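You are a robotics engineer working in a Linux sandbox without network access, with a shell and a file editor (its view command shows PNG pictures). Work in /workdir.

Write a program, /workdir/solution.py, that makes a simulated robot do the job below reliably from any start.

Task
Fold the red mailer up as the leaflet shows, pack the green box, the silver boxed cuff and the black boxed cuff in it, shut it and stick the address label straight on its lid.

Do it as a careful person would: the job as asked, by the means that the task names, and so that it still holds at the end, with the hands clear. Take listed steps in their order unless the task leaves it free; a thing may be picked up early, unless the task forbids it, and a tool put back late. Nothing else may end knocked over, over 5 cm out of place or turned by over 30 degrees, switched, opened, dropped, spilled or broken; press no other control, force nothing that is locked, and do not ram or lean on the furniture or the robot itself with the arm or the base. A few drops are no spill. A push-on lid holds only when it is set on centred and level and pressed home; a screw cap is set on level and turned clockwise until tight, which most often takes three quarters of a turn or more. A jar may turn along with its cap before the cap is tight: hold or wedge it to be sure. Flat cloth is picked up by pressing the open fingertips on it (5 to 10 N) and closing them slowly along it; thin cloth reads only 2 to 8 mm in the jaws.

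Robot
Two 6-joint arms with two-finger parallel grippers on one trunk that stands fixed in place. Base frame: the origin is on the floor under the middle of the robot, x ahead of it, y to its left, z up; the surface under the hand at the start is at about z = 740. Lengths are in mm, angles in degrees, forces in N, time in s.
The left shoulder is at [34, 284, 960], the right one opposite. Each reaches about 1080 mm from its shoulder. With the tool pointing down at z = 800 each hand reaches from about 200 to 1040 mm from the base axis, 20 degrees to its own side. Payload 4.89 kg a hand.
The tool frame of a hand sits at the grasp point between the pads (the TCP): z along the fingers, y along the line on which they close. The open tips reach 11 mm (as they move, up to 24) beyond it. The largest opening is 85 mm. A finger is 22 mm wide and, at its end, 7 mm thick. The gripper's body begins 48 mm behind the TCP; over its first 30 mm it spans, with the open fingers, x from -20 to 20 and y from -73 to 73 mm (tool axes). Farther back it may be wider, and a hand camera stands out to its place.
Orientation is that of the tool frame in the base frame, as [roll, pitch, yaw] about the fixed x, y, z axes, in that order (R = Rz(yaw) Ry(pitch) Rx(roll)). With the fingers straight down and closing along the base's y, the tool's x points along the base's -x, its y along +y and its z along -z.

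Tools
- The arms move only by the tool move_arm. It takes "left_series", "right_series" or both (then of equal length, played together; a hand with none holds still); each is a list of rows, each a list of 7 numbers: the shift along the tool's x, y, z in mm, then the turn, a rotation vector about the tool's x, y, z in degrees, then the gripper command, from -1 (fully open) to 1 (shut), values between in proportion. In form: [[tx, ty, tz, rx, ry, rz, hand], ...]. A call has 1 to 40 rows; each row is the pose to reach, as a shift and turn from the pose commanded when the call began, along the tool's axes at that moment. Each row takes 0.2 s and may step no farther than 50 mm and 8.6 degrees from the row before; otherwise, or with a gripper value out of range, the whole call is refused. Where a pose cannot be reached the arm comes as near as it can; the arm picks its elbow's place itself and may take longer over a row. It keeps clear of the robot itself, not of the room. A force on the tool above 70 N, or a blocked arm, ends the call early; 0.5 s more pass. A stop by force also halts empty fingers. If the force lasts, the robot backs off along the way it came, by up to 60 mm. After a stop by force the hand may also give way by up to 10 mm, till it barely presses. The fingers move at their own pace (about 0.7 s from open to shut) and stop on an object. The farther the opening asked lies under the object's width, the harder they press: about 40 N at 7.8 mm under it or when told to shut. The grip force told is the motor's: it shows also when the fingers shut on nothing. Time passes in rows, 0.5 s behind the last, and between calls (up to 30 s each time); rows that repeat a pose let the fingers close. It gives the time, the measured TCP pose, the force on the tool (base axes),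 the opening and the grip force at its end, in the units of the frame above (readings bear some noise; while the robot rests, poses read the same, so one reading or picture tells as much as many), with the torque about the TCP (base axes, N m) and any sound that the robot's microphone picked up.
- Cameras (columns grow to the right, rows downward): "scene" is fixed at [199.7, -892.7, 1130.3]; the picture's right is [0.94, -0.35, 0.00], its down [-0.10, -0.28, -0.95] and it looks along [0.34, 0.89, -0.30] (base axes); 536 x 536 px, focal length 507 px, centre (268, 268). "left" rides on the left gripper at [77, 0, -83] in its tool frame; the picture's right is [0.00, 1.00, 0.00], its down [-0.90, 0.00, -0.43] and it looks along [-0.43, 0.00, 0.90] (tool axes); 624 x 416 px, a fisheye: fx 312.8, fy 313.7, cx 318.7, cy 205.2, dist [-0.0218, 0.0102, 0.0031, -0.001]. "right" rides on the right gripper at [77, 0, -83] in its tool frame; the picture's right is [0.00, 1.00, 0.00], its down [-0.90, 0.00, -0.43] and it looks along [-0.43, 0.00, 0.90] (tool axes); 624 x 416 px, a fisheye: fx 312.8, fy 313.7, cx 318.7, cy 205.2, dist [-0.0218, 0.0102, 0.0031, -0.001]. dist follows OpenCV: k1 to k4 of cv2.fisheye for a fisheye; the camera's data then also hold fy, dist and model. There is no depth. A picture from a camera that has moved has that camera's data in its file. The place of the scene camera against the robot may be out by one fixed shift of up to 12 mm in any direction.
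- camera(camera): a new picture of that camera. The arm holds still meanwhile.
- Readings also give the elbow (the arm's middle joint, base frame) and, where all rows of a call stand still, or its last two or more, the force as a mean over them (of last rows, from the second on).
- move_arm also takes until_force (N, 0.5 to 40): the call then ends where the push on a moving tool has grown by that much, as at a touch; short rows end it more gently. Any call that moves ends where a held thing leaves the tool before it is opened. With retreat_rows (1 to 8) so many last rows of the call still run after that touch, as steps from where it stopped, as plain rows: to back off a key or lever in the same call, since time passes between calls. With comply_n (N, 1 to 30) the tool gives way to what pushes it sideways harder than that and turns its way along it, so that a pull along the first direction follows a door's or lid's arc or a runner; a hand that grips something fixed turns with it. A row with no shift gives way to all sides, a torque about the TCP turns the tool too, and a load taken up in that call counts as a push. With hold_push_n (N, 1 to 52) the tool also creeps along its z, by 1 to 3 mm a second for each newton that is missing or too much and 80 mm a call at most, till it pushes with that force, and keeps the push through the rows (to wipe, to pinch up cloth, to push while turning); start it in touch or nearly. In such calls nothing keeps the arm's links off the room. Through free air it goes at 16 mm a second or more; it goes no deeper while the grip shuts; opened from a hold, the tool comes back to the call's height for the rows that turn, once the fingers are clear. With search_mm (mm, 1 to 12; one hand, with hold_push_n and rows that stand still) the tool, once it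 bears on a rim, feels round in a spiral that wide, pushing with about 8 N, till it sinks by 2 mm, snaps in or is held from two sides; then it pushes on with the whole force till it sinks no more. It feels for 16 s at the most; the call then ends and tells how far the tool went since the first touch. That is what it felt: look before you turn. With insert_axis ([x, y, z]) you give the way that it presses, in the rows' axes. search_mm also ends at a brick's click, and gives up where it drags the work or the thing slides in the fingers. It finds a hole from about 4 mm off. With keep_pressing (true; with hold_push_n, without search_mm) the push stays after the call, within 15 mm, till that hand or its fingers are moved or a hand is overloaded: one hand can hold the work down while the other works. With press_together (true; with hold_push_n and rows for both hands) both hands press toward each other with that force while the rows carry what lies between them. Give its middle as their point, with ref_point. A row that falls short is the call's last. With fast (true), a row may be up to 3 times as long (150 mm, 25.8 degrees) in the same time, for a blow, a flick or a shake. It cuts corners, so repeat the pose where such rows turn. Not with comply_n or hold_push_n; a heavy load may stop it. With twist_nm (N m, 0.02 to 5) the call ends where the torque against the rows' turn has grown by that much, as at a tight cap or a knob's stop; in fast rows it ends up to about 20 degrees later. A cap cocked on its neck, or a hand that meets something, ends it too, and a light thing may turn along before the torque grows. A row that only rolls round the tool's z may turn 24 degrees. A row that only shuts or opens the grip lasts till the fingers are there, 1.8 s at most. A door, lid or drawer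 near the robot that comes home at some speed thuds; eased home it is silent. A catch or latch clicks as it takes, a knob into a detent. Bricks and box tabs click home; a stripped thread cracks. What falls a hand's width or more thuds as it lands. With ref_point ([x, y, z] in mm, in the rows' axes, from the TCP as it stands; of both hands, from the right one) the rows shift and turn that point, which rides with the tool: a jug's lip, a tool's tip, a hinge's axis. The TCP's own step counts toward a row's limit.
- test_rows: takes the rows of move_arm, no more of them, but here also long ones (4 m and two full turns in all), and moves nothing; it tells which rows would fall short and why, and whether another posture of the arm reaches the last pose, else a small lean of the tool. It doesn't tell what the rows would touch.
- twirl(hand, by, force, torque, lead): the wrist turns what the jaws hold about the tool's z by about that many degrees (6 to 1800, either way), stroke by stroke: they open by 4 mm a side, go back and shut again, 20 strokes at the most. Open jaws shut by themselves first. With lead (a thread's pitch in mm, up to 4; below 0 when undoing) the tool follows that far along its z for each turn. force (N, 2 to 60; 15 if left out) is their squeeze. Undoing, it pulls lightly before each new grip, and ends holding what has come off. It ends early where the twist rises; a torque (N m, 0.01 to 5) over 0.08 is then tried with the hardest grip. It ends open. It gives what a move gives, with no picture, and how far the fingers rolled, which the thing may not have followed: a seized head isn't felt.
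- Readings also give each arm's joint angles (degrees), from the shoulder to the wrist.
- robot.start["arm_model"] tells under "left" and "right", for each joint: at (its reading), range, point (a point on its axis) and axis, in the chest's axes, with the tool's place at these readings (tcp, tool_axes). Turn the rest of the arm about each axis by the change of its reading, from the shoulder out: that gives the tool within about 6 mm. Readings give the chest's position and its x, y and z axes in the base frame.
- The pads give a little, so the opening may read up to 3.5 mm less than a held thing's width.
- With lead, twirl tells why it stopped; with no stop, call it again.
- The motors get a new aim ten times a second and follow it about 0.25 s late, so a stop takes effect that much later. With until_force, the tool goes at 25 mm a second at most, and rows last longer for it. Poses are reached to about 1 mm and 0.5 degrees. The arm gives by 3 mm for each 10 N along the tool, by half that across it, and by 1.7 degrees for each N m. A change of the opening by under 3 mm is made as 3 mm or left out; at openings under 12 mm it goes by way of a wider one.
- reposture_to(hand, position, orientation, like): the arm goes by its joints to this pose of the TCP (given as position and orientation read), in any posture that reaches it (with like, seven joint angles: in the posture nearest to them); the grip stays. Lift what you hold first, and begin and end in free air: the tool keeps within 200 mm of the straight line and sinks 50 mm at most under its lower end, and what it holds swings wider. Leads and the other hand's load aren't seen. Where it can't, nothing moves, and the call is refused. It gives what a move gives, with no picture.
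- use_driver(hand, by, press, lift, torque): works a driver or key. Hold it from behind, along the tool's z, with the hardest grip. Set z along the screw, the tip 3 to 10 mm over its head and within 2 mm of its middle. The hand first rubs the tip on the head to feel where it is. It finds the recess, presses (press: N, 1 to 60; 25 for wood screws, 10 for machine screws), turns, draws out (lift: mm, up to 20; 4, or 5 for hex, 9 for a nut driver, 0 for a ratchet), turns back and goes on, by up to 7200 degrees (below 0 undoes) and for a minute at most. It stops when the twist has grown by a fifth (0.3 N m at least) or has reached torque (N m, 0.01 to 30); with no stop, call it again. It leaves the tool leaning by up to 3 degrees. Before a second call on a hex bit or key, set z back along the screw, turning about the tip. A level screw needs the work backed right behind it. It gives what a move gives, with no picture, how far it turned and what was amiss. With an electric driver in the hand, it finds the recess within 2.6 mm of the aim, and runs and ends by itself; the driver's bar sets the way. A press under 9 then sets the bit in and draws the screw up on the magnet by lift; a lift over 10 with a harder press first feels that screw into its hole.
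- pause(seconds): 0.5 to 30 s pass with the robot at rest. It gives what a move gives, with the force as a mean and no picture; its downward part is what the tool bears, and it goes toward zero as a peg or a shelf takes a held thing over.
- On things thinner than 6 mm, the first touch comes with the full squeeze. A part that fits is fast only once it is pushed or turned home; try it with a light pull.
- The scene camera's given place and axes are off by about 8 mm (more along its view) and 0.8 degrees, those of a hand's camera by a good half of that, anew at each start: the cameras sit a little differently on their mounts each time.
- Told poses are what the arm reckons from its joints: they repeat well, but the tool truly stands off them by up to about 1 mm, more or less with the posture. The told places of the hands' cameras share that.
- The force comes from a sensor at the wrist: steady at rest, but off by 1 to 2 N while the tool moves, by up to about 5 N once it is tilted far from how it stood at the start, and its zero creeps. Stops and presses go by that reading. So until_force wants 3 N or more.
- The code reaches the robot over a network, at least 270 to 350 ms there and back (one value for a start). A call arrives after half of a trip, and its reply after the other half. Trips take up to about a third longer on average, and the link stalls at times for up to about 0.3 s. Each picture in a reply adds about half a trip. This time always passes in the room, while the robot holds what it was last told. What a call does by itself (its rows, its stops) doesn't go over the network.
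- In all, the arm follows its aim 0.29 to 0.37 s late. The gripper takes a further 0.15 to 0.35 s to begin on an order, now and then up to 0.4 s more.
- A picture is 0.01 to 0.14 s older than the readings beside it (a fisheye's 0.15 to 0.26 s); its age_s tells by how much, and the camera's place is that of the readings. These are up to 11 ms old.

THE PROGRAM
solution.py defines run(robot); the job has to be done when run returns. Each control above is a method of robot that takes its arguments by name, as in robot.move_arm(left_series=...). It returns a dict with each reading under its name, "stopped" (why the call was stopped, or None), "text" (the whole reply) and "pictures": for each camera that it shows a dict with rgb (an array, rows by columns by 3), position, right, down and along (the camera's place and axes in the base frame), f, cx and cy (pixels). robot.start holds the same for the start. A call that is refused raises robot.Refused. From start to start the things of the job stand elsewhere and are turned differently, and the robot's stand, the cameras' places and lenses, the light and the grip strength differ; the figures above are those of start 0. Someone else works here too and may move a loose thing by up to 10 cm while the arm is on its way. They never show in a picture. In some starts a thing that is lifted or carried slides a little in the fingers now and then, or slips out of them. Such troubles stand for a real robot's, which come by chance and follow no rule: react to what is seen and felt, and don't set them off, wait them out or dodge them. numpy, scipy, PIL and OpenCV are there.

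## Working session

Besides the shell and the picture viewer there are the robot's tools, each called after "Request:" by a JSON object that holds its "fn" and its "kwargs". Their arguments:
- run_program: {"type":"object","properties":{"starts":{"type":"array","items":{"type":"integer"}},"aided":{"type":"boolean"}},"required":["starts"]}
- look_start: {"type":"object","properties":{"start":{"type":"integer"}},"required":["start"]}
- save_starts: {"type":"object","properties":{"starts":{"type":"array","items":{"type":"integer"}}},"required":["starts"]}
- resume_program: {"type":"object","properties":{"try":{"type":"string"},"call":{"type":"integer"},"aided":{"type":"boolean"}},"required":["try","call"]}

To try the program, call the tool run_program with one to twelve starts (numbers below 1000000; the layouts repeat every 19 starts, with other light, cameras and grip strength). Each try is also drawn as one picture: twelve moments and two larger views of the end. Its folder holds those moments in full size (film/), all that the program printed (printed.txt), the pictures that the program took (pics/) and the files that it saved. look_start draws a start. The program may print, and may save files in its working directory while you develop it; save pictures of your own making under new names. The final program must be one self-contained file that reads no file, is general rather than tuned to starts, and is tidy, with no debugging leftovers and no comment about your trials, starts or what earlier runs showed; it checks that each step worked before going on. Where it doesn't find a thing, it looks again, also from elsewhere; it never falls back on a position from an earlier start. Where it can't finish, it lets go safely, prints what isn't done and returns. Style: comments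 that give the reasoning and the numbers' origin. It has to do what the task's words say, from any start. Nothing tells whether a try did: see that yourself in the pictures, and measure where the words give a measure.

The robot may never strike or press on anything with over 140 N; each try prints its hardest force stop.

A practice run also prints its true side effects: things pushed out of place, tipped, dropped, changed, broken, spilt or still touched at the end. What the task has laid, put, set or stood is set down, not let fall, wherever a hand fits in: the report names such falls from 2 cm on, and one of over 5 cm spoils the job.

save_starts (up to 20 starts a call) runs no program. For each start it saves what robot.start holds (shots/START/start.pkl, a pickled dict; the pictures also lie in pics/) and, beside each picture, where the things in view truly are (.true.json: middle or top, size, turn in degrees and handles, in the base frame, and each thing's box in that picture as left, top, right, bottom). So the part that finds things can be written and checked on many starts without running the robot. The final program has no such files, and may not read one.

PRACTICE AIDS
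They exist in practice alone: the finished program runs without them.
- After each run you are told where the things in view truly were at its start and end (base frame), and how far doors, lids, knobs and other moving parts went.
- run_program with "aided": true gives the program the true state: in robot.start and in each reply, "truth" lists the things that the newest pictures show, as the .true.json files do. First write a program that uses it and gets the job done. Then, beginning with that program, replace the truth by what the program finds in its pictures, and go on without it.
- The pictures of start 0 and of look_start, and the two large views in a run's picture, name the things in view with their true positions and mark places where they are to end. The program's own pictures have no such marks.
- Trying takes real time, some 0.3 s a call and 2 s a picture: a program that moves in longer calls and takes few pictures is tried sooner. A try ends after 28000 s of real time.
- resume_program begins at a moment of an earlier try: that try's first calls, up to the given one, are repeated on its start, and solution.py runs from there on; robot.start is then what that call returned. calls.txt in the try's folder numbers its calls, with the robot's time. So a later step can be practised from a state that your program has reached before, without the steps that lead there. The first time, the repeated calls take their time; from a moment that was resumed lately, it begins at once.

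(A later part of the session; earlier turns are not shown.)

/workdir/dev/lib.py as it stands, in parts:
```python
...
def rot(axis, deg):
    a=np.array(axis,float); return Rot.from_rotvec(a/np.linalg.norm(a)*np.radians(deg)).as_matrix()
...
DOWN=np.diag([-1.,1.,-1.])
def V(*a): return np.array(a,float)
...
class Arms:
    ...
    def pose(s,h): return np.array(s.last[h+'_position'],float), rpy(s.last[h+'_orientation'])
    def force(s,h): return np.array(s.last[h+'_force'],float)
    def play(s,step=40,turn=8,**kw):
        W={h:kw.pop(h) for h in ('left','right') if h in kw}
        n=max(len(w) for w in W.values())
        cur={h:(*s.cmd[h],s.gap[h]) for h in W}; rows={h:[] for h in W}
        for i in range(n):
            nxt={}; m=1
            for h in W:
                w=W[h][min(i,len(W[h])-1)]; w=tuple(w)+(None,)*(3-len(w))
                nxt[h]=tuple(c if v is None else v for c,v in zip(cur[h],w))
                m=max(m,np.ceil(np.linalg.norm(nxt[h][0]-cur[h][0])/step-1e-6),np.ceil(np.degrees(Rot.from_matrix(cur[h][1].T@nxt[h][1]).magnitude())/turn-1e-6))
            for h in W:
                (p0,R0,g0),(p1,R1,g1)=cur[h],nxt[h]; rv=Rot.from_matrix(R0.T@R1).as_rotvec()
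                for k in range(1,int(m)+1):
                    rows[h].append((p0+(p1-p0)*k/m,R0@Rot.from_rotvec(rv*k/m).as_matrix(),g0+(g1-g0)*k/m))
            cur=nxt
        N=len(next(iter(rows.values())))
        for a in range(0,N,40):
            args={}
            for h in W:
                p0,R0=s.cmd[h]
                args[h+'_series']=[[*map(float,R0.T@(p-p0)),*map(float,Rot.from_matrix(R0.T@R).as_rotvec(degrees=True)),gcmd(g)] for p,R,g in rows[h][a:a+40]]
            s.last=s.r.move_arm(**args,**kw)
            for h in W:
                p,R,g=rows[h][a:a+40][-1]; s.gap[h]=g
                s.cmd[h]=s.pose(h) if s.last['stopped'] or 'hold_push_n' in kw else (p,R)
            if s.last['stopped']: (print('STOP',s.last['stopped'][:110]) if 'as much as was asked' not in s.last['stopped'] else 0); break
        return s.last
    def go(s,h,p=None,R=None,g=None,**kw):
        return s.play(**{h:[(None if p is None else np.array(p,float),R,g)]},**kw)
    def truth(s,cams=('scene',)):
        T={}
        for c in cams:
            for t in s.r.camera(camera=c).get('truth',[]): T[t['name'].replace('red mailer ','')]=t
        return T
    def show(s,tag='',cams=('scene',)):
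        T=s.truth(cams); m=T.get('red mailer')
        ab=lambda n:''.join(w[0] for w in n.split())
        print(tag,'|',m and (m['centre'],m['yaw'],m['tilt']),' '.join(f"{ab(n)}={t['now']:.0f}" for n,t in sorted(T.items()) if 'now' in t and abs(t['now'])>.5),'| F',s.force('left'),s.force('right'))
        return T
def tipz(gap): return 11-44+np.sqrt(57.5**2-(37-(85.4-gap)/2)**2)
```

Request:
{"fn": "run_program", "kwargs": {"starts": [0], "aided": true}}

```text
start 0: the program ran to its end; ended at 196 s after 72 calls; force stops 0; side effects: po mailer is still touched; picture: runs/011_start0/film.png
truly, at the start (base frame, mm): red mailer middle [531.0, -30.0, 741.0], turned -89.0 degrees; green box middle [397.0, 284.0, 751.0], turned -23.0 degrees; red mailer inside top [535.0, -30.0, 743.0], turned -89.0 degrees; boxed cuff middle [547.0, -377.0, 774.0], turned 65.0 degrees; boxed cuff middle [730.0, -280.0, 774.0], turned -57.0 degrees; address label middle [614.0, 282.0, 815.0], turned -61.0 degrees; red mailer right inner wall middle [537.0, -268.0, 741.0], turned to 0.0 degrees (shut 90.0, open 0.0); label feeder middle [643.0, 298.0, 777.0], turned -61.0 degrees; red mailer right wall top middle [536.0, -226.0, 741.0], turned to 0.0 degrees (shut 90.0, open 0.0); red mailer left back ear middle [632.0, 113.0, 741.0], turned to 0.0 degrees (shut 90.0, open 0.0); red mailer right outer wall middle [535.0, -183.0, 741.0], turned to -0.0 degrees (shut 90.0, open 0.0); red mailer left lid wing middle [738.0, 107.0, 741.0], turned to 0.0 degrees (shut 90.0, open 0.0); red mailer left wall top middle [526.0, 166.0, 741.0], turned to 0.0 degrees (shut 90.0, open 0.0); red mailer left inner wall middle [525.0, 208.0, 741.0], turned to 0.0 degrees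 (shut 90.0, open 0.0); red mailer right front ear middle [430.0, -173.0, 741.0], turned to -0.0 degrees (shut 90.0, open 0.0); red mailer left outer wall middle [527.0, 123.0, 741.0], turned to -0.0 degrees (shut 90.0, open 0.0)
truly, at the end (base frame, mm): red mailer middle [532.0, -31.0, 741.0], turned -88.0 degrees; green box middle [397.0, 284.0, 751.0], turned -23.0 degrees; red mailer inside top [536.0, -30.0, 743.0], turned -88.0 degrees; boxed cuff middle [547.0, -377.0, 774.0], turned 65.0 degrees; boxed cuff middle [730.0, -280.0, 774.0], turned -57.0 degrees; address label middle [614.0, 282.0, 815.0], turned -61.0 degrees; red mailer back wall middle [639.0, -28.0, 741.0], turned to 0.0 degrees (shut 90.0, open 0.0); red mailer front wall middle [427.0, -34.0, 742.0], turned to -0.0 degrees (shut 90.0, open 0.0); red mailer left back ear middle [633.0, 112.0, 742.0], turned to 0.0 degrees (shut 90.0, open 0.0); red mailer left outer wall middle [528.0, 122.0, 741.0], turned to 0.0 degrees (shut 90.0, open 0.0); red mailer right front ear middle [432.0, -174.0, 742.0], turned to -0.0 degrees (shut 90.0, open 0.0); red mailer right outer wall middle [537.0, -184.0, 741.0], turned to 0.0 degrees (shut 90.0, open 0.0); red mailer lid middle [743.0, -25.0, 741.0], turned to -0.0 degrees (shut 90.0, open 0.0); red mailer right back ear middle [641.0, -168.0, 742.0], turned to 0.0 degrees (shut 90.0, open 0.0); red mailer left wall top middle [527.0, 165.0, 742.0], turned to -0.0 degrees (shut 90.0, open 0.0); red mailer left front ear middle [424.0, 107.0, 741.0], turned to -0.0 degrees (shut 90.0, open 0.0)
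truly, parts that move: red mailer right inner wall turns from 90 (shut) to 0 (open) degrees: 0 at the start, 0 to 0 on the way, 0 at the end; red mailer right wall top turns from 90 (shut) to 0 (open) degrees: 0 at the start, 0 to 0 on the way, -0 at the end; red mailer left back ear turns from 90 (shut) to 0 (open) degrees: 0 at the start, 0 to 0 on the way, 0 at the end; red mailer right outer wall turns from 90 (shut) to 0 (open) degrees: -0 at the start, -0 to -0 on the way, 0 at the end; red mailer left lid wing turns from 90 (shut) to 0 (open) degrees: 0 at the start, 0 to 0 on the way, 0 at the end; red mailer left wall top turns from 90 (shut) to 0 (open) degrees: 0 at the start, 0 to 0 on the way, -0 at the end; red mailer left inner wall turns from 90 (shut) to 0 (open) degrees: 0 at the start, 0 to 0 on the way, 0 at the end; red mailer right front ear turns from 90 (shut) to 0 (open) degrees: -0 at the start, -0 to -0 on the way, -0 at the end
[-122.   -30.2   49.9] lifted | ([532.0, -30.0, 741.0], -88.0, 0)  | F [-3.6  6.4 24.4] [-0.9  0.6  0.6]
let go | ([532.0, -30.0, 741.0], -88.0, 0)  | F [-3.5  5.9 24.2] [-0.4  0.3  0.9]
45 | ([532.0, -30.0, 741.0], -88.0, 0)  | F [-3.7  6.1 24.4] [ 1.1 -0.5 -0.9]
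at 70 | ([532.0, -30.0, 741.0], -88.0, 0)  | F [-3.5  5.8 24.4] [ 0.8 -0.7 -1. ]
   back 60 | ([532.0, -30.0, 741.0], -88.0, 0)  | F [-3.4  5.5 24.3] [ 1.4 -0.4 -0.5]
   back 50 | ([532.0, -30.0, 741.0], -88.0, 0)  | F [-3.2  5.6 24.2] [ 1.4 -0.6 -0.5]
   back 35 | ([532.0, -30.0, 741.0], -88.0, 0)  | F [-3.   5.6 24.2] [ 1.4 -0.6 -0.9]
at 90 | ([532.0, -30.0, 741.0], -88.0, 0)  | F [-3.4  5.3 24.5] [ 0.2 -0.6  0.1]
   back 80 | ([532.0, -30.0, 741.0], -88.0, 0)  | F [-3.   5.2 24.2] [ 0.8 -0.3 -0.5]
   back 70 | ([532.0, -30.0, 741.0], -88.0, 0)  | F [-2.9  5.3 24.1] [ 1.5 -0.9 -0.4]
   back 55 | ([532.0, -30.0, 741.0], -88.0, 0)  | F [-3.   5.1 24.4] [ 1.4 -1.  -0.5]
at 110 | ([532.0, -30.0, 741.0], -88.0, 0)  | F [-2.9  5.  24.2] [-0.1  0.1  0.1]
   back 100 | ([532.0, -30.0, 741.0], -88.0, 0)  | F [-3.1  4.8 24.2] [ 0.4 -0.2  0. ]
   back 90 | ([532.0, -30.0, 741.0], -88.0, 0)  | F [-2.8  5.  24.2] [ 0.2 -0.2 -0.3]
   back 75 | ([532.0, -30.0, 741.0], -88.0, 0)  | F [-2.7  4.9 24.2] [ 1.  -0.7 -0.3]
at 130 | ([532.0, -30.0, 741.0], -88.0, 0)  | F [-2.9  4.8 24.2] [-1.2  1.   1.4]
   back 120 | ([532.0, -30.0, 741.0], -88.0, 0)  | F [-2.8  4.6 24.1] [-0.2  0.2  0.6]
   back 110 | ([532.0, -30.0, 741.0], -88.0, 0)  | F [-2.4  4.6 24.1] [-0.1  0.5  0.6]
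   back 95 | ([532.0, -30.0, 741.0], -88.0, 0)  | F [-2.7  4.5 24. ] [ 0.5 -0.5  0. ]
later | ([532.0, -30.0, 741.0], -88.0, 0)  | F [-2.7  4.5 24. ] [ 0.5 -0.5  0. ]
later | ([532.0, -31.0, 741.0], -88.0, 0)  | F [-2.7  4.5 24. ] [ 0.5 -0.5  0. ]
later | ([532.0, -31.0, 741.0], -88.0, 0)  | F [-2.7  4.5 24. ] [ 0.5 -0.5  0. ]
```

```bash
cd /workdir; cat dev/lib.py > solution.py; cat >> solution.py <<'E'
def run(robot):
    A=Arms(robot)
    M=rot(Z,1.5); o=V(531,-30,740)
    W=lambda x,y,z:o+M@V(x,y,z)
    y=-30
    RL=M@rot(X,-20)@rot(Y,10)@rot(Z,-90)@DOWN
    A.play(left=[(W(55,y+5,60),RL,0)],right=[(W(-165,y,60),M@rot(Z,90)@DOWN,0)]); robot.pause(seconds=1)
    r=A.go('left',W(55,y+5,10),until_force=5)
    r=A.play(left=[(None,)]*5,hold_push_n=25,keep_pressing=True,insert_axis=[float(v) for v in RL.T@-Z])
    edge=-145
    for face,tilt,roll in (('out',0,0),('out',0,20),('out',8,0),('out',8,20),('side',0,0),('side',0,20),('corner',0,0),('out',-4,0)):
      for pre,n in ((4,2),(4,6),(7,2),(7,6)):
        yaw={'out':90,'side':0,'corner':45}[face]
        ori=lambda t:M@rot(Y,-t)@rot(Z,yaw)@DOWN
        cor={'out':V(0,-7,24.2),'side':V(-11,0,24.2),'corner':V(-11,-7,24.2)}[face]
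        R=ori(tilt); off=R@cor
        C=lambda:M.T@(A.pose('right')[0]+A.pose('right')[1]@cor-o)
        A.go('right',W(edge-8,y,15)-off,R)
        r=A.go('right',W(edge-6,y,-8)-off,until_force=3); z=C()[2]+.3
        A.go('right',W(edge-4,y,z+.5)-off); A.go('right',W(edge-1,y,z)-off); x=edge-1
        while A.force('right')[0]>-pre and x<edge+9:
            x+=1; A.go('right',W(x,y,z)-off)
        f0=A.force('right'); c0=C()
        if f0[0]<=-pre: edge=c0[0]-1.5
        ws=[]
        for k in range(1,n+1):
            u=k/n; t=np.radians(15*u); rad=79-1.0*u; Rk=ori(tilt+roll*u)
            ws.append((W(x+79-rad*np.cos(t),y,z+rad*np.sin(t))-Rk@cor,Rk))
        A.play(right=ws,turn=8.5); f1=A.force('right')
        T=A.truth(('right',))
        print(face,tilt,roll,pre,n,'x',round(x,1),c0[[0,2]],f0[[0,2]],'->',f1[[0,2]],T['front wall']['now'],end=' ')
        A.go('right',A.cmd['right'][0]+M@V(-15,0,0)); print('rest',A.truth(('right',))['front wall']['now'])
E
```

```text
(no output)
```

Request:
{"fn": "run_program", "kwargs": {"starts": [0], "aided": true}}

```text
start 0: the program ran to its end; ended at 675 s after 562 calls; force stops 1, the hardest at 70 N; side effects: po mailer is still touched; picture: runs/012_start0/film.png
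truly, at the start (base frame, mm): red mailer middle [531.0, -30.0, 741.0], turned -89.0 degrees; green box middle [397.0, 284.0, 751.0], turned -23.0 degrees; red mailer inside top [535.0, -30.0, 743.0], turned -89.0 degrees; boxed cuff middle [547.0, -377.0, 774.0], turned 65.0 degrees; boxed cuff middle [730.0, -280.0, 774.0], turned -57.0 degrees; address label middle [614.0, 282.0, 815.0], turned -61.0 degrees; red mailer right inner wall middle [537.0, -268.0, 741.0], turned to 0.0 degrees (shut 90.0, open 0.0); label feeder middle [643.0, 298.0, 777.0], turned -61.0 degrees; red mailer right wall top middle [536.0, -226.0, 741.0], turned to 0.0 degrees (shut 90.0, open 0.0); red mailer left back ear middle [632.0, 113.0, 741.0], turned to 0.0 degrees (shut 90.0, open 0.0); red mailer right outer wall middle [535.0, -183.0, 741.0], turned to -0.0 degrees (shut 90.0, open 0.0); red mailer left lid wing middle [738.0, 107.0, 741.0], turned to 0.0 degrees (shut 90.0, open 0.0); red mailer left wall top middle [526.0, 166.0, 741.0], turned to 0.0 degrees (shut 90.0, open 0.0); red mailer left inner wall middle [525.0, 208.0, 741.0], turned to 0.0 degrees (shut 90.0, open 0.0); red mailer right front ear middle [430.0, -173.0, 741.0], turned to -0.0 degrees (shut 90.0, open 0.0); red mailer left outer wall middle [527.0, 123.0, 741.0], turned to -0.0 degrees (shut 90.0, open 0.0)
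truly, at the end (base frame, mm): red mailer middle [543.0, -29.0, 741.0], turned -89.0 degrees; green box middle [397.0, 284.0, 751.0], turned -23.0 degrees; red mailer inside top [547.0, -29.0, 743.0], turned -89.0 degrees; boxed cuff middle [547.0, -377.0, 774.0], turned 65.0 degrees; boxed cuff middle [730.0, -280.0, 774.0], turned -57.0 degrees; address label middle [614.0, 282.0, 815.0], turned -61.0 degrees; red mailer back wall middle [649.0, -27.0, 741.0], turned to -0.0 degrees (shut 90.0, open 0.0); red mailer front wall middle [437.0, -32.0, 742.0], turned to 0.6 degrees (shut 90.0, open 0.0); red mailer right front ear middle [441.0, -172.0, 742.0], turned to -0.0 degrees (shut 90.0, open 0.0); red mailer right back ear middle [651.0, -167.0, 742.0], turned to 0.1 degrees (shut 90.0, open 0.0); red mailer right outer wall middle [546.0, -182.0, 742.0], turned to 0.0 degrees (shut 90.0, open 0.0); red mailer lid middle [753.0, -25.0, 741.0], turned to 0.0 degrees (shut 90.0, open 0.0); red mailer left back ear middle [645.0, 113.0, 742.0], turned to 0.0 degrees (shut 90.0, open 0.0); red mailer right wall top middle [547.0, -225.0, 742.0], turned to -0.0 degrees (shut 90.0, open 0.0); red mailer left outer wall middle [540.0, 124.0, 742.0], turned to 0.0 degrees (shut 90.0, open 0.0); red mailer left front ear middle [435.0, 109.0, 742.0], turned to -0.0 degrees (shut 90.0, open 0.0)
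truly, parts that move: red mailer right inner wall turns from 90 (shut) to 0 (open) degrees: 0 at the start, 0 to 0 on the way, 0 at the end; red mailer right wall top turns from 90 (shut) to 0 (open) degrees: 0 at the start, -0.1 to 0 on the way, -0 at the end; red mailer left back ear turns from 90 (shut) to 0 (open) degrees: 0 at the start, 0 to 0.1 on the way, 0 at the end; red mailer right outer wall turns from 90 (shut) to 0 (open) degrees: -0 at the start, -0 to 0.2 on the way, 0 at the end; red mailer left lid wing turns from 90 (shut) to 0 (open) degrees: 0 at the start, 0 to 0 on the way, 0 at the end; red mailer left wall top turns from 90 (shut) to 0 (open) degrees: 0 at the start, 0 to 0 on the way, 0 at the end; red mailer left inner wall turns from 90 (shut) to 0 (open) degrees: 0 at the start, 0 to 0 on the way, 0 at the end; red mailer right front ear turns from 90 (shut) to 0 (open) degrees: -0 at the start, -0 to -0 on the way, -0 at the end
42.8 [-143.4   -0.6] [-4.4  0.9] -> [-6.2 -2. ] 10.0 rest -0.0
out 0 0 7 2 x -139.9 [-142.4   -0.3] [-8.6  1. ] -> [-8.6 -1.5] 11.8 STOP stopped in row 1 (left hand): the force on the tool passed its limit at 70 N (the readings are from after the 
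rest 0.1
out 0 0 7 6 x -134.9 [-135.5   -0.8] [-2.4  0.2] -> [-4.3 -0.4] 3.3 rest 0.5
out 0 20 4 2 x -134.9 [-135.    -0.6] [-0.3  0.3] -> [ 1.  -0.6] 0.5 rest 0.5
out 0 20 4 6 x -134.9 [-134.7   -0.4] [-0.2  0.2] -> [ 0.5 -0.8] 0.5 rest 0.5
out 0 20 7 2 x -134.9 [-134.7   -0.5] [-0.2  0.4] -> [ 0.6 -0.8] 0.5 rest 0.5
out 0 20 7 6 x -134.9 [-134.9   -0.6] [-0.4 -0.2] -> [ 1.  -0.5] 0.5 rest 0.5
out 8 0 4 2 x -134.9 [-135.2    0.7] [0.3 0.3] -> [ 0.2 -0.4] 0.5 rest 0.5
out 8 0 4 6 x -134.9 [-133.9    0.8] [0.  0.3] -> [ 0.6 -0.4] 0.5 rest 0.5
out 8 0 7 2 x -134.9 [-133.8    0.9] [-0.3 -0.7] -> [ 0.2 -0.2] 0.5 rest 0.5
out 8 0 7 6 x -134.9 [-135.4    1.4] [ 0.1 -0.2] -> [ 0.3 -1.1] 0.5 rest 0.5
out 8 20 4 2 x -134.9 [-135.1    0.8] [-0.3 -0.2] -> [ 1.4 -1. ] 0.5 rest 0.5
out 8 20 4 6 x -134.9 [-133.8    1.7] [-0.1 -0.3] -> [ 1.5 -1.2] 0.5 rest 0.5
out 8 20 7 2 x -134.9 [-134.4    1. ] [ 0.2 -0.1] -> [ 1.6 -0.7] 0.5 rest 0.5
out 8 20 7 6 x -134.9 [-134.6    1. ] [ 0.2 -0.6] -> [ 1.3 -1.2] 0.5 rest 0.5
side 0 0 4 2 x -134.9 [-135.1   -0.5] [-1.8  0.4] -> [0.  0.1] 0.8 rest 0.8
side 0 0 4 6 x -134.9 [-134.9   -0.4] [-0.4  0.5] -> [ 0.  -0.1] 0.8 rest 0.8
side 0 0 7 2 x -134.9 [-134.7   -0.5] [-0.1  0.2] -> [0.  0.1] 0.8 rest 0.8
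side 0 0 7 6 x -134.9 [-134.2   -0.6] [-1.3 -0.1] -> [0.1 0.2] 0.7 rest 0.7
side 0 20 4 2 x -134.9 [-134.3   -0.4] [-0.5  0.2] -> [ 0.5 -0.6] 0.7 rest 0.7
side 0 20 4 6 x -134.9 [-135.    -0.4] [ 0.1 -0.2] -> [ 1.  -0.6] 0.7 rest 0.7
side 0 20 7 2 x -134.9 [-134.7   -0.7] [0.7 0.2] -> [1.4 0. ] 0.7 rest 0.7
side 0 20 7 6 x -134.9 [-134.4   -0.3] [0.1 0. ] -> [ 1.  -0.9] 0.7 rest 0.7
corner 0 0 4 2 x -134.9 [-134.5   -0.3] [ 0.  -0.2] -> [-0.1 -0.1] 0.7 rest 0.7
corner 0 0 4 6 x -134.9 [-135.3   -0.6] [0.1 0.2] -> [ 0.3 -0.3] 0.7 rest 0.7
corner 0 0 7 2 x -134.9 [-135.2   -0.5] [-0.3  0.2] -> [ 0.1 -0.2] 0.7 rest 0.7
corner 0 0 7 6 x -134.9 [-135.1   -0.7] [0.2 0.5] -> [-0.1 -0.1] 0.7 rest 0.7
out -4 0 4 2 x -134.9 [-135.1    0.4] [-0.5  0. ] -> [ 0.4 -0.3] 0.7 rest 0.7
out -4 0 4 6 x -134.9 [-135.    -0.6] [0.  0.1] -> [ 0.  -0.2] 0.7 rest 0.7
out -4 0 7 2 x -134.9 [-135.    -0.4] [0.2 0.5] -> [0.2 0.3] 0.7 rest 0.7
out -4 0 7 6 x -134.9 [-135.7   -0.9] [-0.3  0. ] -> [ 0.2 -0.3] 0.6 rest 0.6
```

```bash
cd /workdir; cat runs/012_start0/printed.txt
```

```text
out 0 0 4 2 x -144 [-144.3   -0.4] [-4.5  0.3] -> [-5.6 -1.6] 9.8 rest -0.0
out 0 0 4 6 x -142.8 [-143.4   -0.6] [-4.4  0.9] -> [-6.2 -2. ] 10.0 rest -0.0
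out 0 0 7 2 x -139.9 [-142.4   -0.3] [-8.6  1. ] -> [-8.6 -1.5] 11.8 STOP stopped in row 1 (left hand): the force on the tool passed its limit at 70 N (the readings are from after the 
rest 0.1
out 0 0 7 6 x -134.9 [-135.5   -0.8] [-2.4  0.2] -> [-4.3 -0.4] 3.3 rest 0.5
out 0 20 4 2 x -134.9 [-135.    -0.6] [-0.3  0.3] -> [ 1.  -0.6] 0.5 rest 0.5
out 0 20 4 6 x -134.9 [-134.7   -0.4] [-0.2  0.2] -> [ 0.5 -0.8] 0.5 rest 0.5
out 0 20 7 2 x -134.9 [-134.7   -0.5] [-0.2  0.4] -> [ 0.6 -0.8] 0.5 rest 0.5
out 0 20 7 6 x -134.9 [-134.9   -0.6] [-0.4 -0.2] -> [ 1.  -0.5] 0.5 rest 0.5
out 8 0 4 2 x -134.9 [-135.2    0.7] [0.3 0.3] -> [ 0.2 -0.4] 0.5 rest 0.5
out 8 0 4 6 x -134.9 [-133.9    0.8] [0.  0.3] -> [ 0.6 -0.4] 0.5 rest 0.5
out 8 0 7 2 x -134.9 [-133.8    0.9] [-0.3 -0.7] -> [ 0.2 -0.2] 0.5 rest 0.5
out 8 0 7 6 x -134.9 [-135.4    1.4] [ 0.1 -0.2] -> [ 0.3 -1.1] 0.5 rest 0.5
out 8 20 4 2 x -134.9 [-135.1    0.8] [-0.3 -0.2] -> [ 1.4 -1. ] 0.5 rest 0.5
out 8 20 4 6 x -134.9 [-133.8    1.7] [-0.1 -0.3] -> [ 1.5 -1.2] 0.5 rest 0.5
out 8 20 7 2 x -134.9 [-134.4    1. ] [ 0.2 -0.1] -> [ 1.6 -0.7] 0.5 rest 0.5
out 8 20 7 6 x -134.9 [-134.6    1. ] [ 0.2 -0.6] -> [ 1.3 -1.2] 0.5 rest 0.5
side 0 0 4 2 x -134.9 [-135.1   -0.5] [-1.8  0.4] -> [0.  0.1] 0.8 rest 0.8
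side 0 0 4 6 x -134.9 [-134.9   -0.4] [-0.4  0.5] -> [ 0.  -0.1] 0.8 rest 0.8
side 0 0 7 2 x -134.9 [-134.7   -0.5] [-0.1  0.2] -> [0.  0.1] 0.8 rest 0.8
side 0 0 7 6 x -134.9 [-134.2   -0.6] [-1.3 -0.1] -> [0.1 0.2] 0.7 rest 0.7
side 0 20 4 2 x -134.9 [-134.3   -0.4] [-0.5  0.2] -> [ 0.5 -0.6] 0.7 rest 0.7
side 0 20 4 6 x -134.9 [-135.    -0.4] [ 0.1 -0.2] -> [ 1.  -0.6] 0.7 rest 0.7
side 0 20 7 2 x -134.9 [-134.7   -0.7] [0.7 0.2] -> [1.4 0. ] 0.7 rest 0.7
side 0 20 7 6 x -134.9 [-134.4   -0.3] [0.1 0. ] -> [ 1.  -0.9] 0.7 rest 0.7
corner 0 0 4 2 x -134.9 [-134.5   -0.3] [ 0.  -0.2] -> [-0.1 -0.1] 0.7 rest 0.7
corner 0 0 4 6 x -134.9 [-135.3   -0.6] [0.1 0.2] -> [ 0.3 -0.3] 0.7 rest 0.7
corner 0 0 7 2 x -134.9 [-135.2   -0.5] [-0.3  0.2] -> [ 0.1 -0.2] 0.7 rest 0.7
corner 0 0 7 6 x -134.9 [-135.1   -0.7] [0.2 0.5] -> [-0.1 -0.1] 0.7 rest 0.7
out -4 0 4 2 x -134.9 [-135.1    0.4] [-0.5  0. ] -> [ 0.4 -0.3] 0.7 rest 0.7
out -4 0 4 6 x -134.9 [-135.    -0.6] [0.  0.1] -> [ 0.  -0.2] 0.7 rest 0.7
out -4 0 7 2 x -134.9 [-135.    -0.4] [0.2 0.5] -> [0.2 0.3] 0.7 rest 0.7
out -4 0 7 6 x -134.9 [-135.7   -0.9] [-0.3  0. ] -> [ 0.2 -0.3] 0.6 rest 0.6
```

```bash
cd /workdir; python3 - <<'E'
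s=open('dev/lib.py').read()
s=s.replace("(print('STOP',s.last['stopped'][:110]) if 'as much as was asked' not in s.last['stopped'] else 0); break","\n                if 'as much as was asked' not in s.last['stopped']: raise RuntimeError(s.last['stopped'])\n                break").replace("if s.last['stopped']: \n","if s.last['stopped']:\n")
open('dev/lib.py','w').write(s)
E
cat dev/lib.py > solution.py; cat >> solution.py <<'E'
def run(robot):
    A=Arms(robot)
    M=rot(Z,1.5); o=V(531,-30,740)
    W=lambda x,y,z:o+M@V(x,y,z)
    y=-50
    R=M@rot(Z,90)@DOWN; cor=V(0,-7,tipz(0)); off=R@cor
    RL=M@rot(X,-35)@rot(Y,10)@rot(Z,-90)@DOWN
    A.play(left=[(W(30,40,60),RL,0)],right=[(W(-165,y,60),R,0)])
    r=A.go('left',W(30,40,10),until_force=5)
    r=A.play(left=[(None,)]*5,hold_push_n=15,keep_pressing=True,insert_axis=[float(v) for v in RL.T@-Z])
    C=lambda:M.T@(A.pose('right')[0]+A.pose('right')[1]@cor-o)
    A.go('right',W(-153,y,10)-off,R)
    r=A.go('right',W(-152,y,-8)-off,until_force=3); z=C()[2]
    z+=.3; A.go('right',W(-149,y,z+.5)-off); A.go('right',W(-146,y,z)-off); x=-146
    while A.force('right')[0]>-4 and x<-130:
        x+=1; A.go('right',W(x,y,z)-off)
    ws=[]; n=8
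    for k in range(1,n+1):
        u=k/n; t=np.radians(40*u); rad=79-2*u; Rk=R
        ws.append((W(x+79-rad*np.cos(t),y,z+rad*np.sin(t))-Rk@cor,Rk))
    A.play(right=ws); print(C(),end=' '); T=A.show('lifted',('right',))
    A.go('right',A.cmd['right'][0]+M@V(-25,0,0)); T=A.show('let go',('right',))
    a0=T['front wall']['now']; hx,hy=(M.T@(np.array(T['front wall']['pivot'])-o))[:2]
    if a0<3: return
    def at(a,rad,tilt):
        t=np.radians(a); Rk=M@rot(Y,tilt)@rot(Z,90)@DOWN
        return (W(hx-rad*np.cos(t)-1.5*np.sin(t),y,max(8,1.5+rad*np.sin(t)-1.5*np.cos(t)))-Rk@cor,Rk)
    A.play(right=[at(5,100,-30),at(5,85,-30),at(5,78,-30),at(15,75,-30),at(25,72,-30),at(35,69,-30),at(45,65,-30)],step=12); cur=45
    T=A.show('45',('right',))
    if T['front wall']['now']<30: return
    tl=lambda a:np.interp(a,[45,70,140],[-30,-25,15])
    for ang in (70,100,125):
        A.play(right=[at(b,65,tl(b)) for b in np.arange(cur,ang+1,5)])
        A.show(f'at {ang}',('right',))
        cur=ang
        for back in (15,40):
            A.play(right=[at(b,65,tl(b)) for b in np.arange(cur,ang-back-1,-5)]); cur=ang-back
            A.show(f'   back {cur}',('right',))
    robot.pause(seconds=20); A.show('later',('right',))
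E
```

```text
(no output)
```

Request:
{"fn": "run_program", "kwargs": {"starts": [0], "aided": true}}

```text
start 0: the program ran to its end; ended at 23 s after 15 calls; force stops 0; side effects: po mailer is still touched; picture: runs/013_start0/film.png
truly, at the start (base frame, mm): red mailer middle [531.0, -30.0, 741.0], turned -89.0 degrees; green box middle [397.0, 284.0, 751.0], turned -23.0 degrees; red mailer inside top [535.0, -30.0, 743.0], turned -89.0 degrees; boxed cuff middle [547.0, -377.0, 774.0], turned 65.0 degrees; boxed cuff middle [730.0, -280.0, 774.0], turned -57.0 degrees; address label middle [614.0, 282.0, 815.0], turned -61.0 degrees; red mailer right inner wall middle [537.0, -268.0, 741.0], turned to 0.0 degrees (shut 90.0, open 0.0); label feeder middle [643.0, 298.0, 777.0], turned -61.0 degrees; red mailer right wall top middle [536.0, -226.0, 741.0], turned to 0.0 degrees (shut 90.0, open 0.0); red mailer left back ear middle [632.0, 113.0, 741.0], turned to 0.0 degrees (shut 90.0, open 0.0); red mailer right outer wall middle [535.0, -183.0, 741.0], turned to -0.0 degrees (shut 90.0, open 0.0); red mailer left lid wing middle [738.0, 107.0, 741.0], turned to 0.0 degrees (shut 90.0, open 0.0); red mailer left wall top middle [526.0, 166.0, 741.0], turned to 0.0 degrees (shut 90.0, open 0.0); red mailer left inner wall middle [525.0, 208.0, 741.0], turned to 0.0 degrees (shut 90.0, open 0.0); red mailer right front ear middle [430.0, -173.0, 741.0], turned to -0.0 degrees (shut 90.0, open 0.0); red mailer left outer wall middle [527.0, 123.0, 741.0], turned to -0.0 degrees (shut 90.0, open 0.0)
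truly, at the end (base frame, mm): red mailer middle [533.0, -30.0, 741.0], turned -88.0 degrees; green box middle [397.0, 284.0, 751.0], turned -23.0 degrees; red mailer inside top [537.0, -30.0, 743.0], turned -88.0 degrees; boxed cuff middle [547.0, -377.0, 774.0], turned 65.0 degrees; boxed cuff middle [730.0, -280.0, 774.0], turned -57.0 degrees; address label middle [614.0, 282.0, 815.0], turned -61.0 degrees; red mailer back wall middle [639.0, -26.0, 741.0], turned to -0.0 degrees (shut 90.0, open 0.0); red mailer front wall middle [427.0, -33.0, 741.0], turned to -0.0 degrees (shut 90.0, open 0.0); red mailer left outer wall middle [527.0, 123.0, 742.0], turned to 0.0 degrees (shut 90.0, open 0.0); red mailer right front ear middle [432.0, -173.0, 742.0], turned to 0.0 degrees (shut 90.0, open 0.0); red mailer left back ear middle [633.0, 114.0, 742.0], turned to 0.0 degrees (shut 90.0, open 0.0); red mailer left wall top middle [526.0, 166.0, 742.0], turned to -0.0 degrees (shut 90.0, open 0.0); red mailer left front ear middle [423.0, 107.0, 742.0], turned to 0.0 degrees (shut 90.0, open 0.0); red mailer lid middle [743.0, -23.0, 742.0], turned to 0.0 degrees (shut 90.0, open 0.0); red mailer right back ear middle [642.0, -167.0, 742.0], turned to 0.0 degrees (shut 90.0, open 0.0); red mailer right outer wall middle [538.0, -183.0, 742.0], turned to 0.0 degrees (shut 90.0, open 0.0)
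truly, parts that move: red mailer right inner wall turns from 90 (shut) to 0 (open) degrees: 0 at the start, 0 to 0 on the way, 0 at the end; red mailer right wall top turns from 90 (shut) to 0 (open) degrees: 0 at the start, 0 to 0 on the way, 0 at the end; red mailer left back ear turns from 90 (shut) to 0 (open) degrees: 0 at the start, 0 to 0 on the way, 0 at the end; red mailer right outer wall turns from 90 (shut) to 0 (open) degrees: -0 at the start, -0 to -0 on the way, 0 at the end; red mailer left lid wing turns from 90 (shut) to 0 (open) degrees: 0 at the start, 0 to 0 on the way, 0 at the end; red mailer left wall top turns from 90 (shut) to 0 (open) degrees: 0 at the start, 0 to 0 on the way, -0 at the end; red mailer left inner wall turns from 90 (shut) to 0 (open) degrees: 0 at the start, 0 to 0 on the way, 0 at the end; red mailer right front ear turns from 90 (shut) to 0 (open) degrees: -0 at the start, -0 to -0 on the way, 0 at the end
[-122.4  -49.7   49.5] lifted | ([533.0, -30.0, 741.0], -88.0, 0)  | F [-1.3  3.5 15.3] [ 0.  -0.6  0.4]
let go | ([533.0, -30.0, 741.0], -88.0, 0)  | F [-0.6  3.2 15.1] [ 0.1  0.1 -0.1]
```

```bash
cd /workdir; sed -i 's/    y=-50/    y=-30/; s/W(30,40,60)/W(40,-28,60)/; s/W(30,40,10)/W(40,-28,10)/; s/rad=79-2\*u/rad=79-3*u/; s/np.radians(40\*u)/np.radians(35*u)/; s/rot(X,-35)@rot(Y,10)/rot(X,-30)@rot(Y,15)/; s/for ang in (70,100,125)/for ang in (70,100,115)/; s/\[-30,-25,15\]/[-30,-25,0]/' solution.py
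```

```text
(no output)
```

Request:
{"fn": "run_program", "kwargs": {"starts": [0], "aided": true}}

```text
start 0: the program ran to its end; ended at 73 s after 36 calls; force stops 0; side effects: po mailer is still touched; po mailer front is still touched; picture: runs/014_start0/film.png
truly, at the start (base frame, mm): red mailer middle [531.0, -30.0, 741.0], turned -89.0 degrees; green box middle [397.0, 284.0, 751.0], turned -23.0 degrees; red mailer inside top [535.0, -30.0, 743.0], turned -89.0 degrees; boxed cuff middle [547.0, -377.0, 774.0], turned 65.0 degrees; boxed cuff middle [730.0, -280.0, 774.0], turned -57.0 degrees; address label middle [614.0, 282.0, 815.0], turned -61.0 degrees; red mailer right inner wall middle [537.0, -268.0, 741.0], turned to 0.0 degrees (shut 90.0, open 0.0); label feeder middle [643.0, 298.0, 777.0], turned -61.0 degrees; red mailer right wall top middle [536.0, -226.0, 741.0], turned to 0.0 degrees (shut 90.0, open 0.0); red mailer left back ear middle [632.0, 113.0, 741.0], turned to 0.0 degrees (shut 90.0, open 0.0); red mailer right outer wall middle [535.0, -183.0, 741.0], turned to -0.0 degrees (shut 90.0, open 0.0); red mailer left lid wing middle [738.0, 107.0, 741.0], turned to 0.0 degrees (shut 90.0, open 0.0); red mailer left wall top middle [526.0, 166.0, 741.0], turned to 0.0 degrees (shut 90.0, open 0.0); red mailer left inner wall middle [525.0, 208.0, 741.0], turned to 0.0 degrees (shut 90.0, open 0.0); red mailer right front ear middle [430.0, -173.0, 741.0], turned to -0.0 degrees (shut 90.0, open 0.0); red mailer left outer wall middle [527.0, 123.0, 741.0], turned to -0.0 degrees (shut 90.0, open 0.0)
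truly, at the end (base frame, mm): red mailer middle [540.0, -30.0, 741.0], turned -89.0 degrees; green box middle [397.0, 284.0, 751.0], turned -23.0 degrees; red mailer inside top [544.0, -30.0, 743.0], turned -89.0 degrees; boxed cuff middle [547.0, -377.0, 774.0], turned 65.0 degrees; boxed cuff middle [730.0, -280.0, 774.0], turned -57.0 degrees; address label middle [614.0, 282.0, 815.0], turned -61.0 degrees; red mailer front wall middle [461.0, -32.0, 779.0], turned to 72.1 degrees (shut 90.0, open 0.0); red mailer back wall middle [646.0, -27.0, 741.0], turned to -0.0 degrees (shut 90.0, open 0.0); red mailer right front ear middle [465.0, -172.0, 778.0], turned to -0.0 degrees (shut 90.0, open 0.0); red mailer right outer wall middle [543.0, -183.0, 741.0], turned to 0.0 degrees (shut 90.0, open 0.0); red mailer right back ear middle [648.0, -167.0, 742.0], turned to 0.0 degrees (shut 90.0, open 0.0); red mailer right wall top middle [544.0, -226.0, 741.0], turned to -0.0 degrees (shut 90.0, open 0.0); red mailer left front ear middle [458.0, 108.0, 778.0], turned to 0.0 degrees (shut 90.0, open 0.0); red mailer lid middle [750.0, -25.0, 742.0], turned to 0.0 degrees (shut 90.0, open 0.0); red mailer left back ear middle [641.0, 113.0, 742.0], turned to 0.0 degrees (shut 90.0, open 0.0); red mailer left outer wall middle [536.0, 123.0, 741.0], turned to 0.0 degrees (shut 90.0, open 0.0)
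truly, parts that move: red mailer right inner wall turns from 90 (shut) to 0 (open) degrees: 0 at the start, 0 to 0 on the way, 0 at the end; red mailer right wall top turns from 90 (shut) to 0 (open) degrees: 0 at the start, 0 to 0 on the way, -0 at the end; red mailer left back ear turns from 90 (shut) to 0 (open) degrees: 0 at the start, 0 to 0 on the way, 0 at the end; red mailer right outer wall turns from 90 (shut) to 0 (open) degrees: -0 at the start, -0 to 0.3 on the way, 0 at the end; red mailer left lid wing turns from 90 (shut) to 0 (open) degrees: 0 at the start, 0 to 0 on the way, 0 at the end; red mailer left wall top turns from 90 (shut) to 0 (open) degrees: 0 at the start, 0 to 0 on the way, 0 at the end; red mailer left inner wall turns from 90 (shut) to 0 (open) degrees: 0 at the start, 0 to 0 on the way, 0 at the end; red mailer right front ear turns from 90 (shut) to 0 (open) degrees: -0 at the start, -0 to -0 on the way, -0 at the end
[-125.5  -30.1   43. ] lifted | ([533.0, -30.0, 741.0], -88.0, 0) fw=7 | F [ 2.2  3.  15.1] [-0.7  0.   0.4]
let go | ([533.0, -30.0, 741.0], -88.0, 0) fw=7 | F [ 2.5  2.7 15.2] [ 0.3 -0.4  0.4]
45 | ([540.0, -30.0, 741.0], -89.0, 0) fw=41 | F [ 5.3  3.4 14.2] [-11.6  -2.5   5.4]
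at 70 | ([540.0, -30.0, 741.0], -89.0, 0) fw=64 | F [ 5.4  3.4 13.7] [-9.1 -3.6 10.9]
   back 55 | ([540.0, -30.0, 741.0], -89.0, 0) fw=52 | F [ 5.5  3.5 14.1] [-7.4 -2.3  8.6]
   back 30 | ([540.0, -30.0, 741.0], -89.0, 0) fw=30 | F [ 5.4  3.6 16.2] [-11.7  -2.5   7.6]
at 100 | ([540.0, -30.0, 741.0], -89.0, 0) fw=94 | F [ 5.8  3.3 14.3] [-1.9 -1.9 17.5]
   back 85 | ([540.0, -30.0, 741.0], -89.0, 0) fw=80 | F [ 5.9  3.6 14. ] [-3.  -2.9 14.4]
   back 60 | ([540.0, -30.0, 741.0], -89.0, 0) fw=57 | F [ 6.   3.4 13.9] [-6.3 -2.1 10.9]
at 115 | ([540.0, -30.0, 741.0], -89.0, 0) fw=109 | F [ 5.2  3.1 14.5] [ 3.4 -1.8 17.7]
   back 100 | ([540.0, -30.0, 741.0], -89.0, 0) fw=95 | F [ 5.9  3.7 14.2] [ 0.7 -2.  16.2]
   back 75 | ([540.0, -30.0, 741.0], -89.0, 0) fw=72 | F [ 5.5  3.3 13.8] [-3.8 -0.8 11.9]
later | ([540.0, -30.0, 741.0], -89.0, 0) fw=72 | F [ 5.5  3.3 13.8] [-3.8 -0.8 11.9]
```

```bash
cd /workdir; tail -12 runs/014_start0/calls.txt; cat dev/lib.py > solution.py; cat >> solution.py <<'E'
def run(robot):
    A=Arms(robot)
    M=rot(Z,1.5); o=V(540,-30,740)
    W=lambda x,y,z:o+M@V(x,y,z)
    y=-30; cor=V(0,-7,tipz(0))
    A.show('start',('right',))
    A.go('right',A.cmd['right'][0]+M@V(-3,0,14)); A.show('up',('right',))
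    A.go('right',A.cmd['right'][0]+M@V(-70,0,0)); A.show('away',('right',))
    robot.pause(seconds=10); A.show('10 s',('right',))
    hx=-66.5
    def at(a,rad,tilt):
        t=np.radians(a); Rk=M@rot(Y,tilt)@rot(Z,90)@DOWN
        return (W(hx-rad*np.cos(t)-1.5*np.sin(t),y,max(8,1.5+rad*np.sin(t)-1.5*np.cos(t)))-Rk@cor,Rk)
    A.play(right=[at(55,80,-30),at(55,62,-45)]); cur=55
    for ang in (100,115,130):
        A.play(right=[at(b,62,-45) for b in np.arange(cur,ang+1,5)]); A.show(f'at {ang}',('right',))
        A.play(right=[at(b,62,-45) for b in np.arange(ang,ang-46,-5)]); cur=ang-45; A.show(f'   back {cur}',('right',))
    robot.pause(seconds=30); A.show('later',('right',))
E
```

```text
25 39.7 s move_arm
26 40.1 s camera
27 42.4 s move_arm
28 42.8 s camera
29 46.4 s move_arm
30 46.8 s camera
31 48.7 s move_arm
32 49.0 s camera
33 51.3 s move_arm
34 51.7 s camera
35 72.7 s pause
36 73.0 s camera
```

Request:
{"fn": "resume_program", "kwargs": {"try": "014_start0", "call": 30, "aided": true}}

```text
start 0: the program ran to its end; ended at 118 s after 22 calls; force stops 0; side effects: po mailer is still touched; po mailer front is still touched; picture: runs/015_start0/film.png
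truly, at the start (base frame, mm): red mailer middle [531.0, -30.0, 741.0], turned -89.0 degrees; green box middle [397.0, 284.0, 751.0], turned -23.0 degrees; red mailer inside top [535.0, -30.0, 743.0], turned -89.0 degrees; boxed cuff middle [547.0, -377.0, 774.0], turned 65.0 degrees; boxed cuff middle [730.0, -280.0, 774.0], turned -57.0 degrees; address label middle [614.0, 282.0, 815.0], turned -61.0 degrees; red mailer right inner wall middle [537.0, -268.0, 741.0], turned to 0.0 degrees (shut 90.0, open 0.0); label feeder middle [643.0, 298.0, 777.0], turned -61.0 degrees; red mailer right wall top middle [536.0, -226.0, 741.0], turned to 0.0 degrees (shut 90.0, open 0.0); red mailer left back ear middle [632.0, 113.0, 741.0], turned to 0.0 degrees (shut 90.0, open 0.0); red mailer right outer wall middle [535.0, -183.0, 741.0], turned to -0.0 degrees (shut 90.0, open 0.0); red mailer left lid wing middle [738.0, 107.0, 741.0], turned to 0.0 degrees (shut 90.0, open 0.0); red mailer left wall top middle [526.0, 166.0, 741.0], turned to 0.0 degrees (shut 90.0, open 0.0); red mailer left inner wall middle [525.0, 208.0, 741.0], turned to 0.0 degrees (shut 90.0, open 0.0); red mailer right front ear middle [430.0, -173.0, 741.0], turned to -0.0 degrees (shut 90.0, open 0.0); red mailer left outer wall middle [527.0, 123.0, 741.0], turned to -0.0 degrees (shut 90.0, open 0.0)
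truly, at the end (base frame, mm): red mailer middle [539.0, -30.0, 741.0], turned -89.0 degrees; green box middle [397.0, 284.0, 751.0], turned -23.0 degrees; red mailer inside top [543.0, -30.0, 743.0], turned -89.0 degrees; boxed cuff middle [547.0, -377.0, 774.0], turned 65.0 degrees; boxed cuff middle [730.0, -280.0, 774.0], turned -57.0 degrees; address label middle [614.0, 282.0, 815.0], turned -61.0 degrees; red mailer front wall middle [467.0, -32.0, 780.0], turned to 81.4 degrees (shut 90.0, open 0.0); red mailer back wall middle [645.0, -27.0, 741.0], turned to 0.0 degrees (shut 90.0, open 0.0); red mailer right front ear middle [470.0, -172.0, 779.0], turned to -0.0 degrees (shut 90.0, open 0.0); red mailer right outer wall middle [543.0, -183.0, 741.0], turned to 0.0 degrees (shut 90.0, open 0.0); red mailer right back ear middle [647.0, -168.0, 742.0], turned to 0.0 degrees (shut 90.0, open 0.0); red mailer right wall top middle [544.0, -226.0, 742.0], turned to -0.0 degrees (shut 90.0, open 0.0); red mailer left front ear middle [464.0, 108.0, 779.0], turned to 0.0 degrees (shut 90.0, open 0.0); red mailer lid middle [750.0, -25.0, 742.0], turned to 0.0 degrees (shut 90.0, open 0.0); red mailer left back ear middle [641.0, 113.0, 742.0], turned to 0.0 degrees (shut 90.0, open 0.0); red mailer left outer wall middle [536.0, 123.0, 741.0], turned to 0.0 degrees (shut 90.0, open 0.0)
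truly, parts that move: red mailer right inner wall turns from 90 (shut) to 0 (open) degrees: 0 at the start, 0 to 0 on the way, 0 at the end; red mailer right wall top turns from 90 (shut) to 0 (open) degrees: 0 at the start, 0 to 0 on the way, -0 at the end; red mailer left back ear turns from 90 (shut) to 0 (open) degrees: 0 at the start, 0 to 0 on the way, 0 at the end; red mailer right outer wall turns from 90 (shut) to 0 (open) degrees: -0 at the start, -0 to 0.3 on the way, 0 at the end; red mailer left lid wing turns from 90 (shut) to 0 (open) degrees: 0 at the start, 0 to 0 on the way, 0 at the end; red mailer left wall top turns from 90 (shut) to 0 (open) degrees: 0 at the start, 0 to 0 on the way, 0 at the end; red mailer left inner wall turns from 90 (shut) to 0 (open) degrees: 0 at the start, 0 to 0 on the way, 0 at the end; red mailer right front ear turns from 90 (shut) to 0 (open) degrees: -0 at the start, -0 to -0 on the way, -0 at the end
start | ([540.0, -30.0, 741.0], -89.0, 0) fw=109 | F [ 5.3  3.5 14.4] [ 3.6 -1.6 17.7]
up | ([540.0, -30.0, 741.0], -89.0, 0) fw=104 | F [ 5.2  3.4 14.5] [-1.3 -0.4 -1. ]
away | ([540.0, -30.0, 741.0], -89.0, 0) fw=58 | F [ 5.2  3.5 14.3] [ 1.1 -0.3 -0.1]
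10 s | ([539.0, -30.0, 741.0], -89.0, 0) fw=58 | F [ 5.2  3.5 14.3] [ 1.1 -0.3 -0.1]
at 100 | ([539.0, -30.0, 741.0], -89.0, 0) fw=96 | F [ 4.5  3.  15.1] [-1.5 -1.4 -0.4]
   back 55 | ([539.0, -30.0, 741.0], -89.0, 0) fw=58 | F [ 4.5  3.  14.4] [ 1.8 -1.1 -0.9]
at 115 | ([539.0, -30.0, 741.0], -89.0, 0) fw=114 | F [ 4.5  3.1 14.8] [-1.5 -0.8  0.3]
   back 70 | ([539.0, -30.0, 741.0], -89.0, 0) fw=66 | F [ 4.3  3.5 14.9] [ 1.6 -1.3 -1.3]
at 130 | ([539.0, -30.0, 741.0], -89.0, 0) fw=131 | F [ 4.3  2.9 14.8] [-0.4 -1.   2.3]
   back 85 | ([539.0, -30.0, 741.0], -89.0, 0) fw=81 | F [ 4.3  3.1 14.9] [ 1.6 -0.3 -0.6]
later | ([539.0, -30.0, 741.0], -89.0, 0) fw=81 | F [ 4.3  3.1 14.9] [ 1.6 -0.3 -0.6]
```

```bash
cd /workdir; tail -3 runs/015_start0/calls.txt; cat dev/lib.py > solution.py; cat >> solution.py <<'E'
def run(robot):
    A=Arms(robot)
    M=rot(Z,1.5); o=V(539,-30,740)
    W=lambda x,y,z:o+M@V(x,y,z)
    y=-30; cor=V(0,-7,tipz(0)); hx=-66.5
    def at(a,rad,tilt=-40):
        t=np.radians(a); Rk=M@rot(Y,tilt)@rot(Z,90)@DOWN
        return (W(hx-rad*np.cos(t)-1.5*np.sin(t),y,max(8,1.5+rad*np.sin(t)-1.5*np.cos(t)))-Rk@cor,Rk)
    A.play(right=[at(b,62) for b in (75,65,55)]); A.show('rest',('right',))
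    RL=M@rot(X,-35)@rot(Y,15)@rot(Z,-90)@DOWN
    A.go('left',A.cmd['left'][0]+V(0,0,25)); A.go('left',W(55,95,45),RL); A.go('left',W(55,95,10),until_force=5)
    A.play(left=[(None,)]*5,hold_push_n=12,keep_pressing=True,insert_axis=[float(v) for v in RL.T@-Z])
    tl=lambda a:np.interp(a,[55,120,175],[-40,-40,-10])
    for ang in (145,160,175):
        A.play(right=[at(b,62,tl(b)) for b in np.linspace(55,ang,12)]); A.show(f'at {ang}',('right',))
        A.play(right=[at(b,62,tl(b)) for b in np.linspace(ang,55,12)]); A.show(f'   back',('right',))
    robot.pause(seconds=20); A.show('later',('right',))
E
```

```text
50 86.1 s camera
51 117.0 s pause
52 117.3 s camera
```

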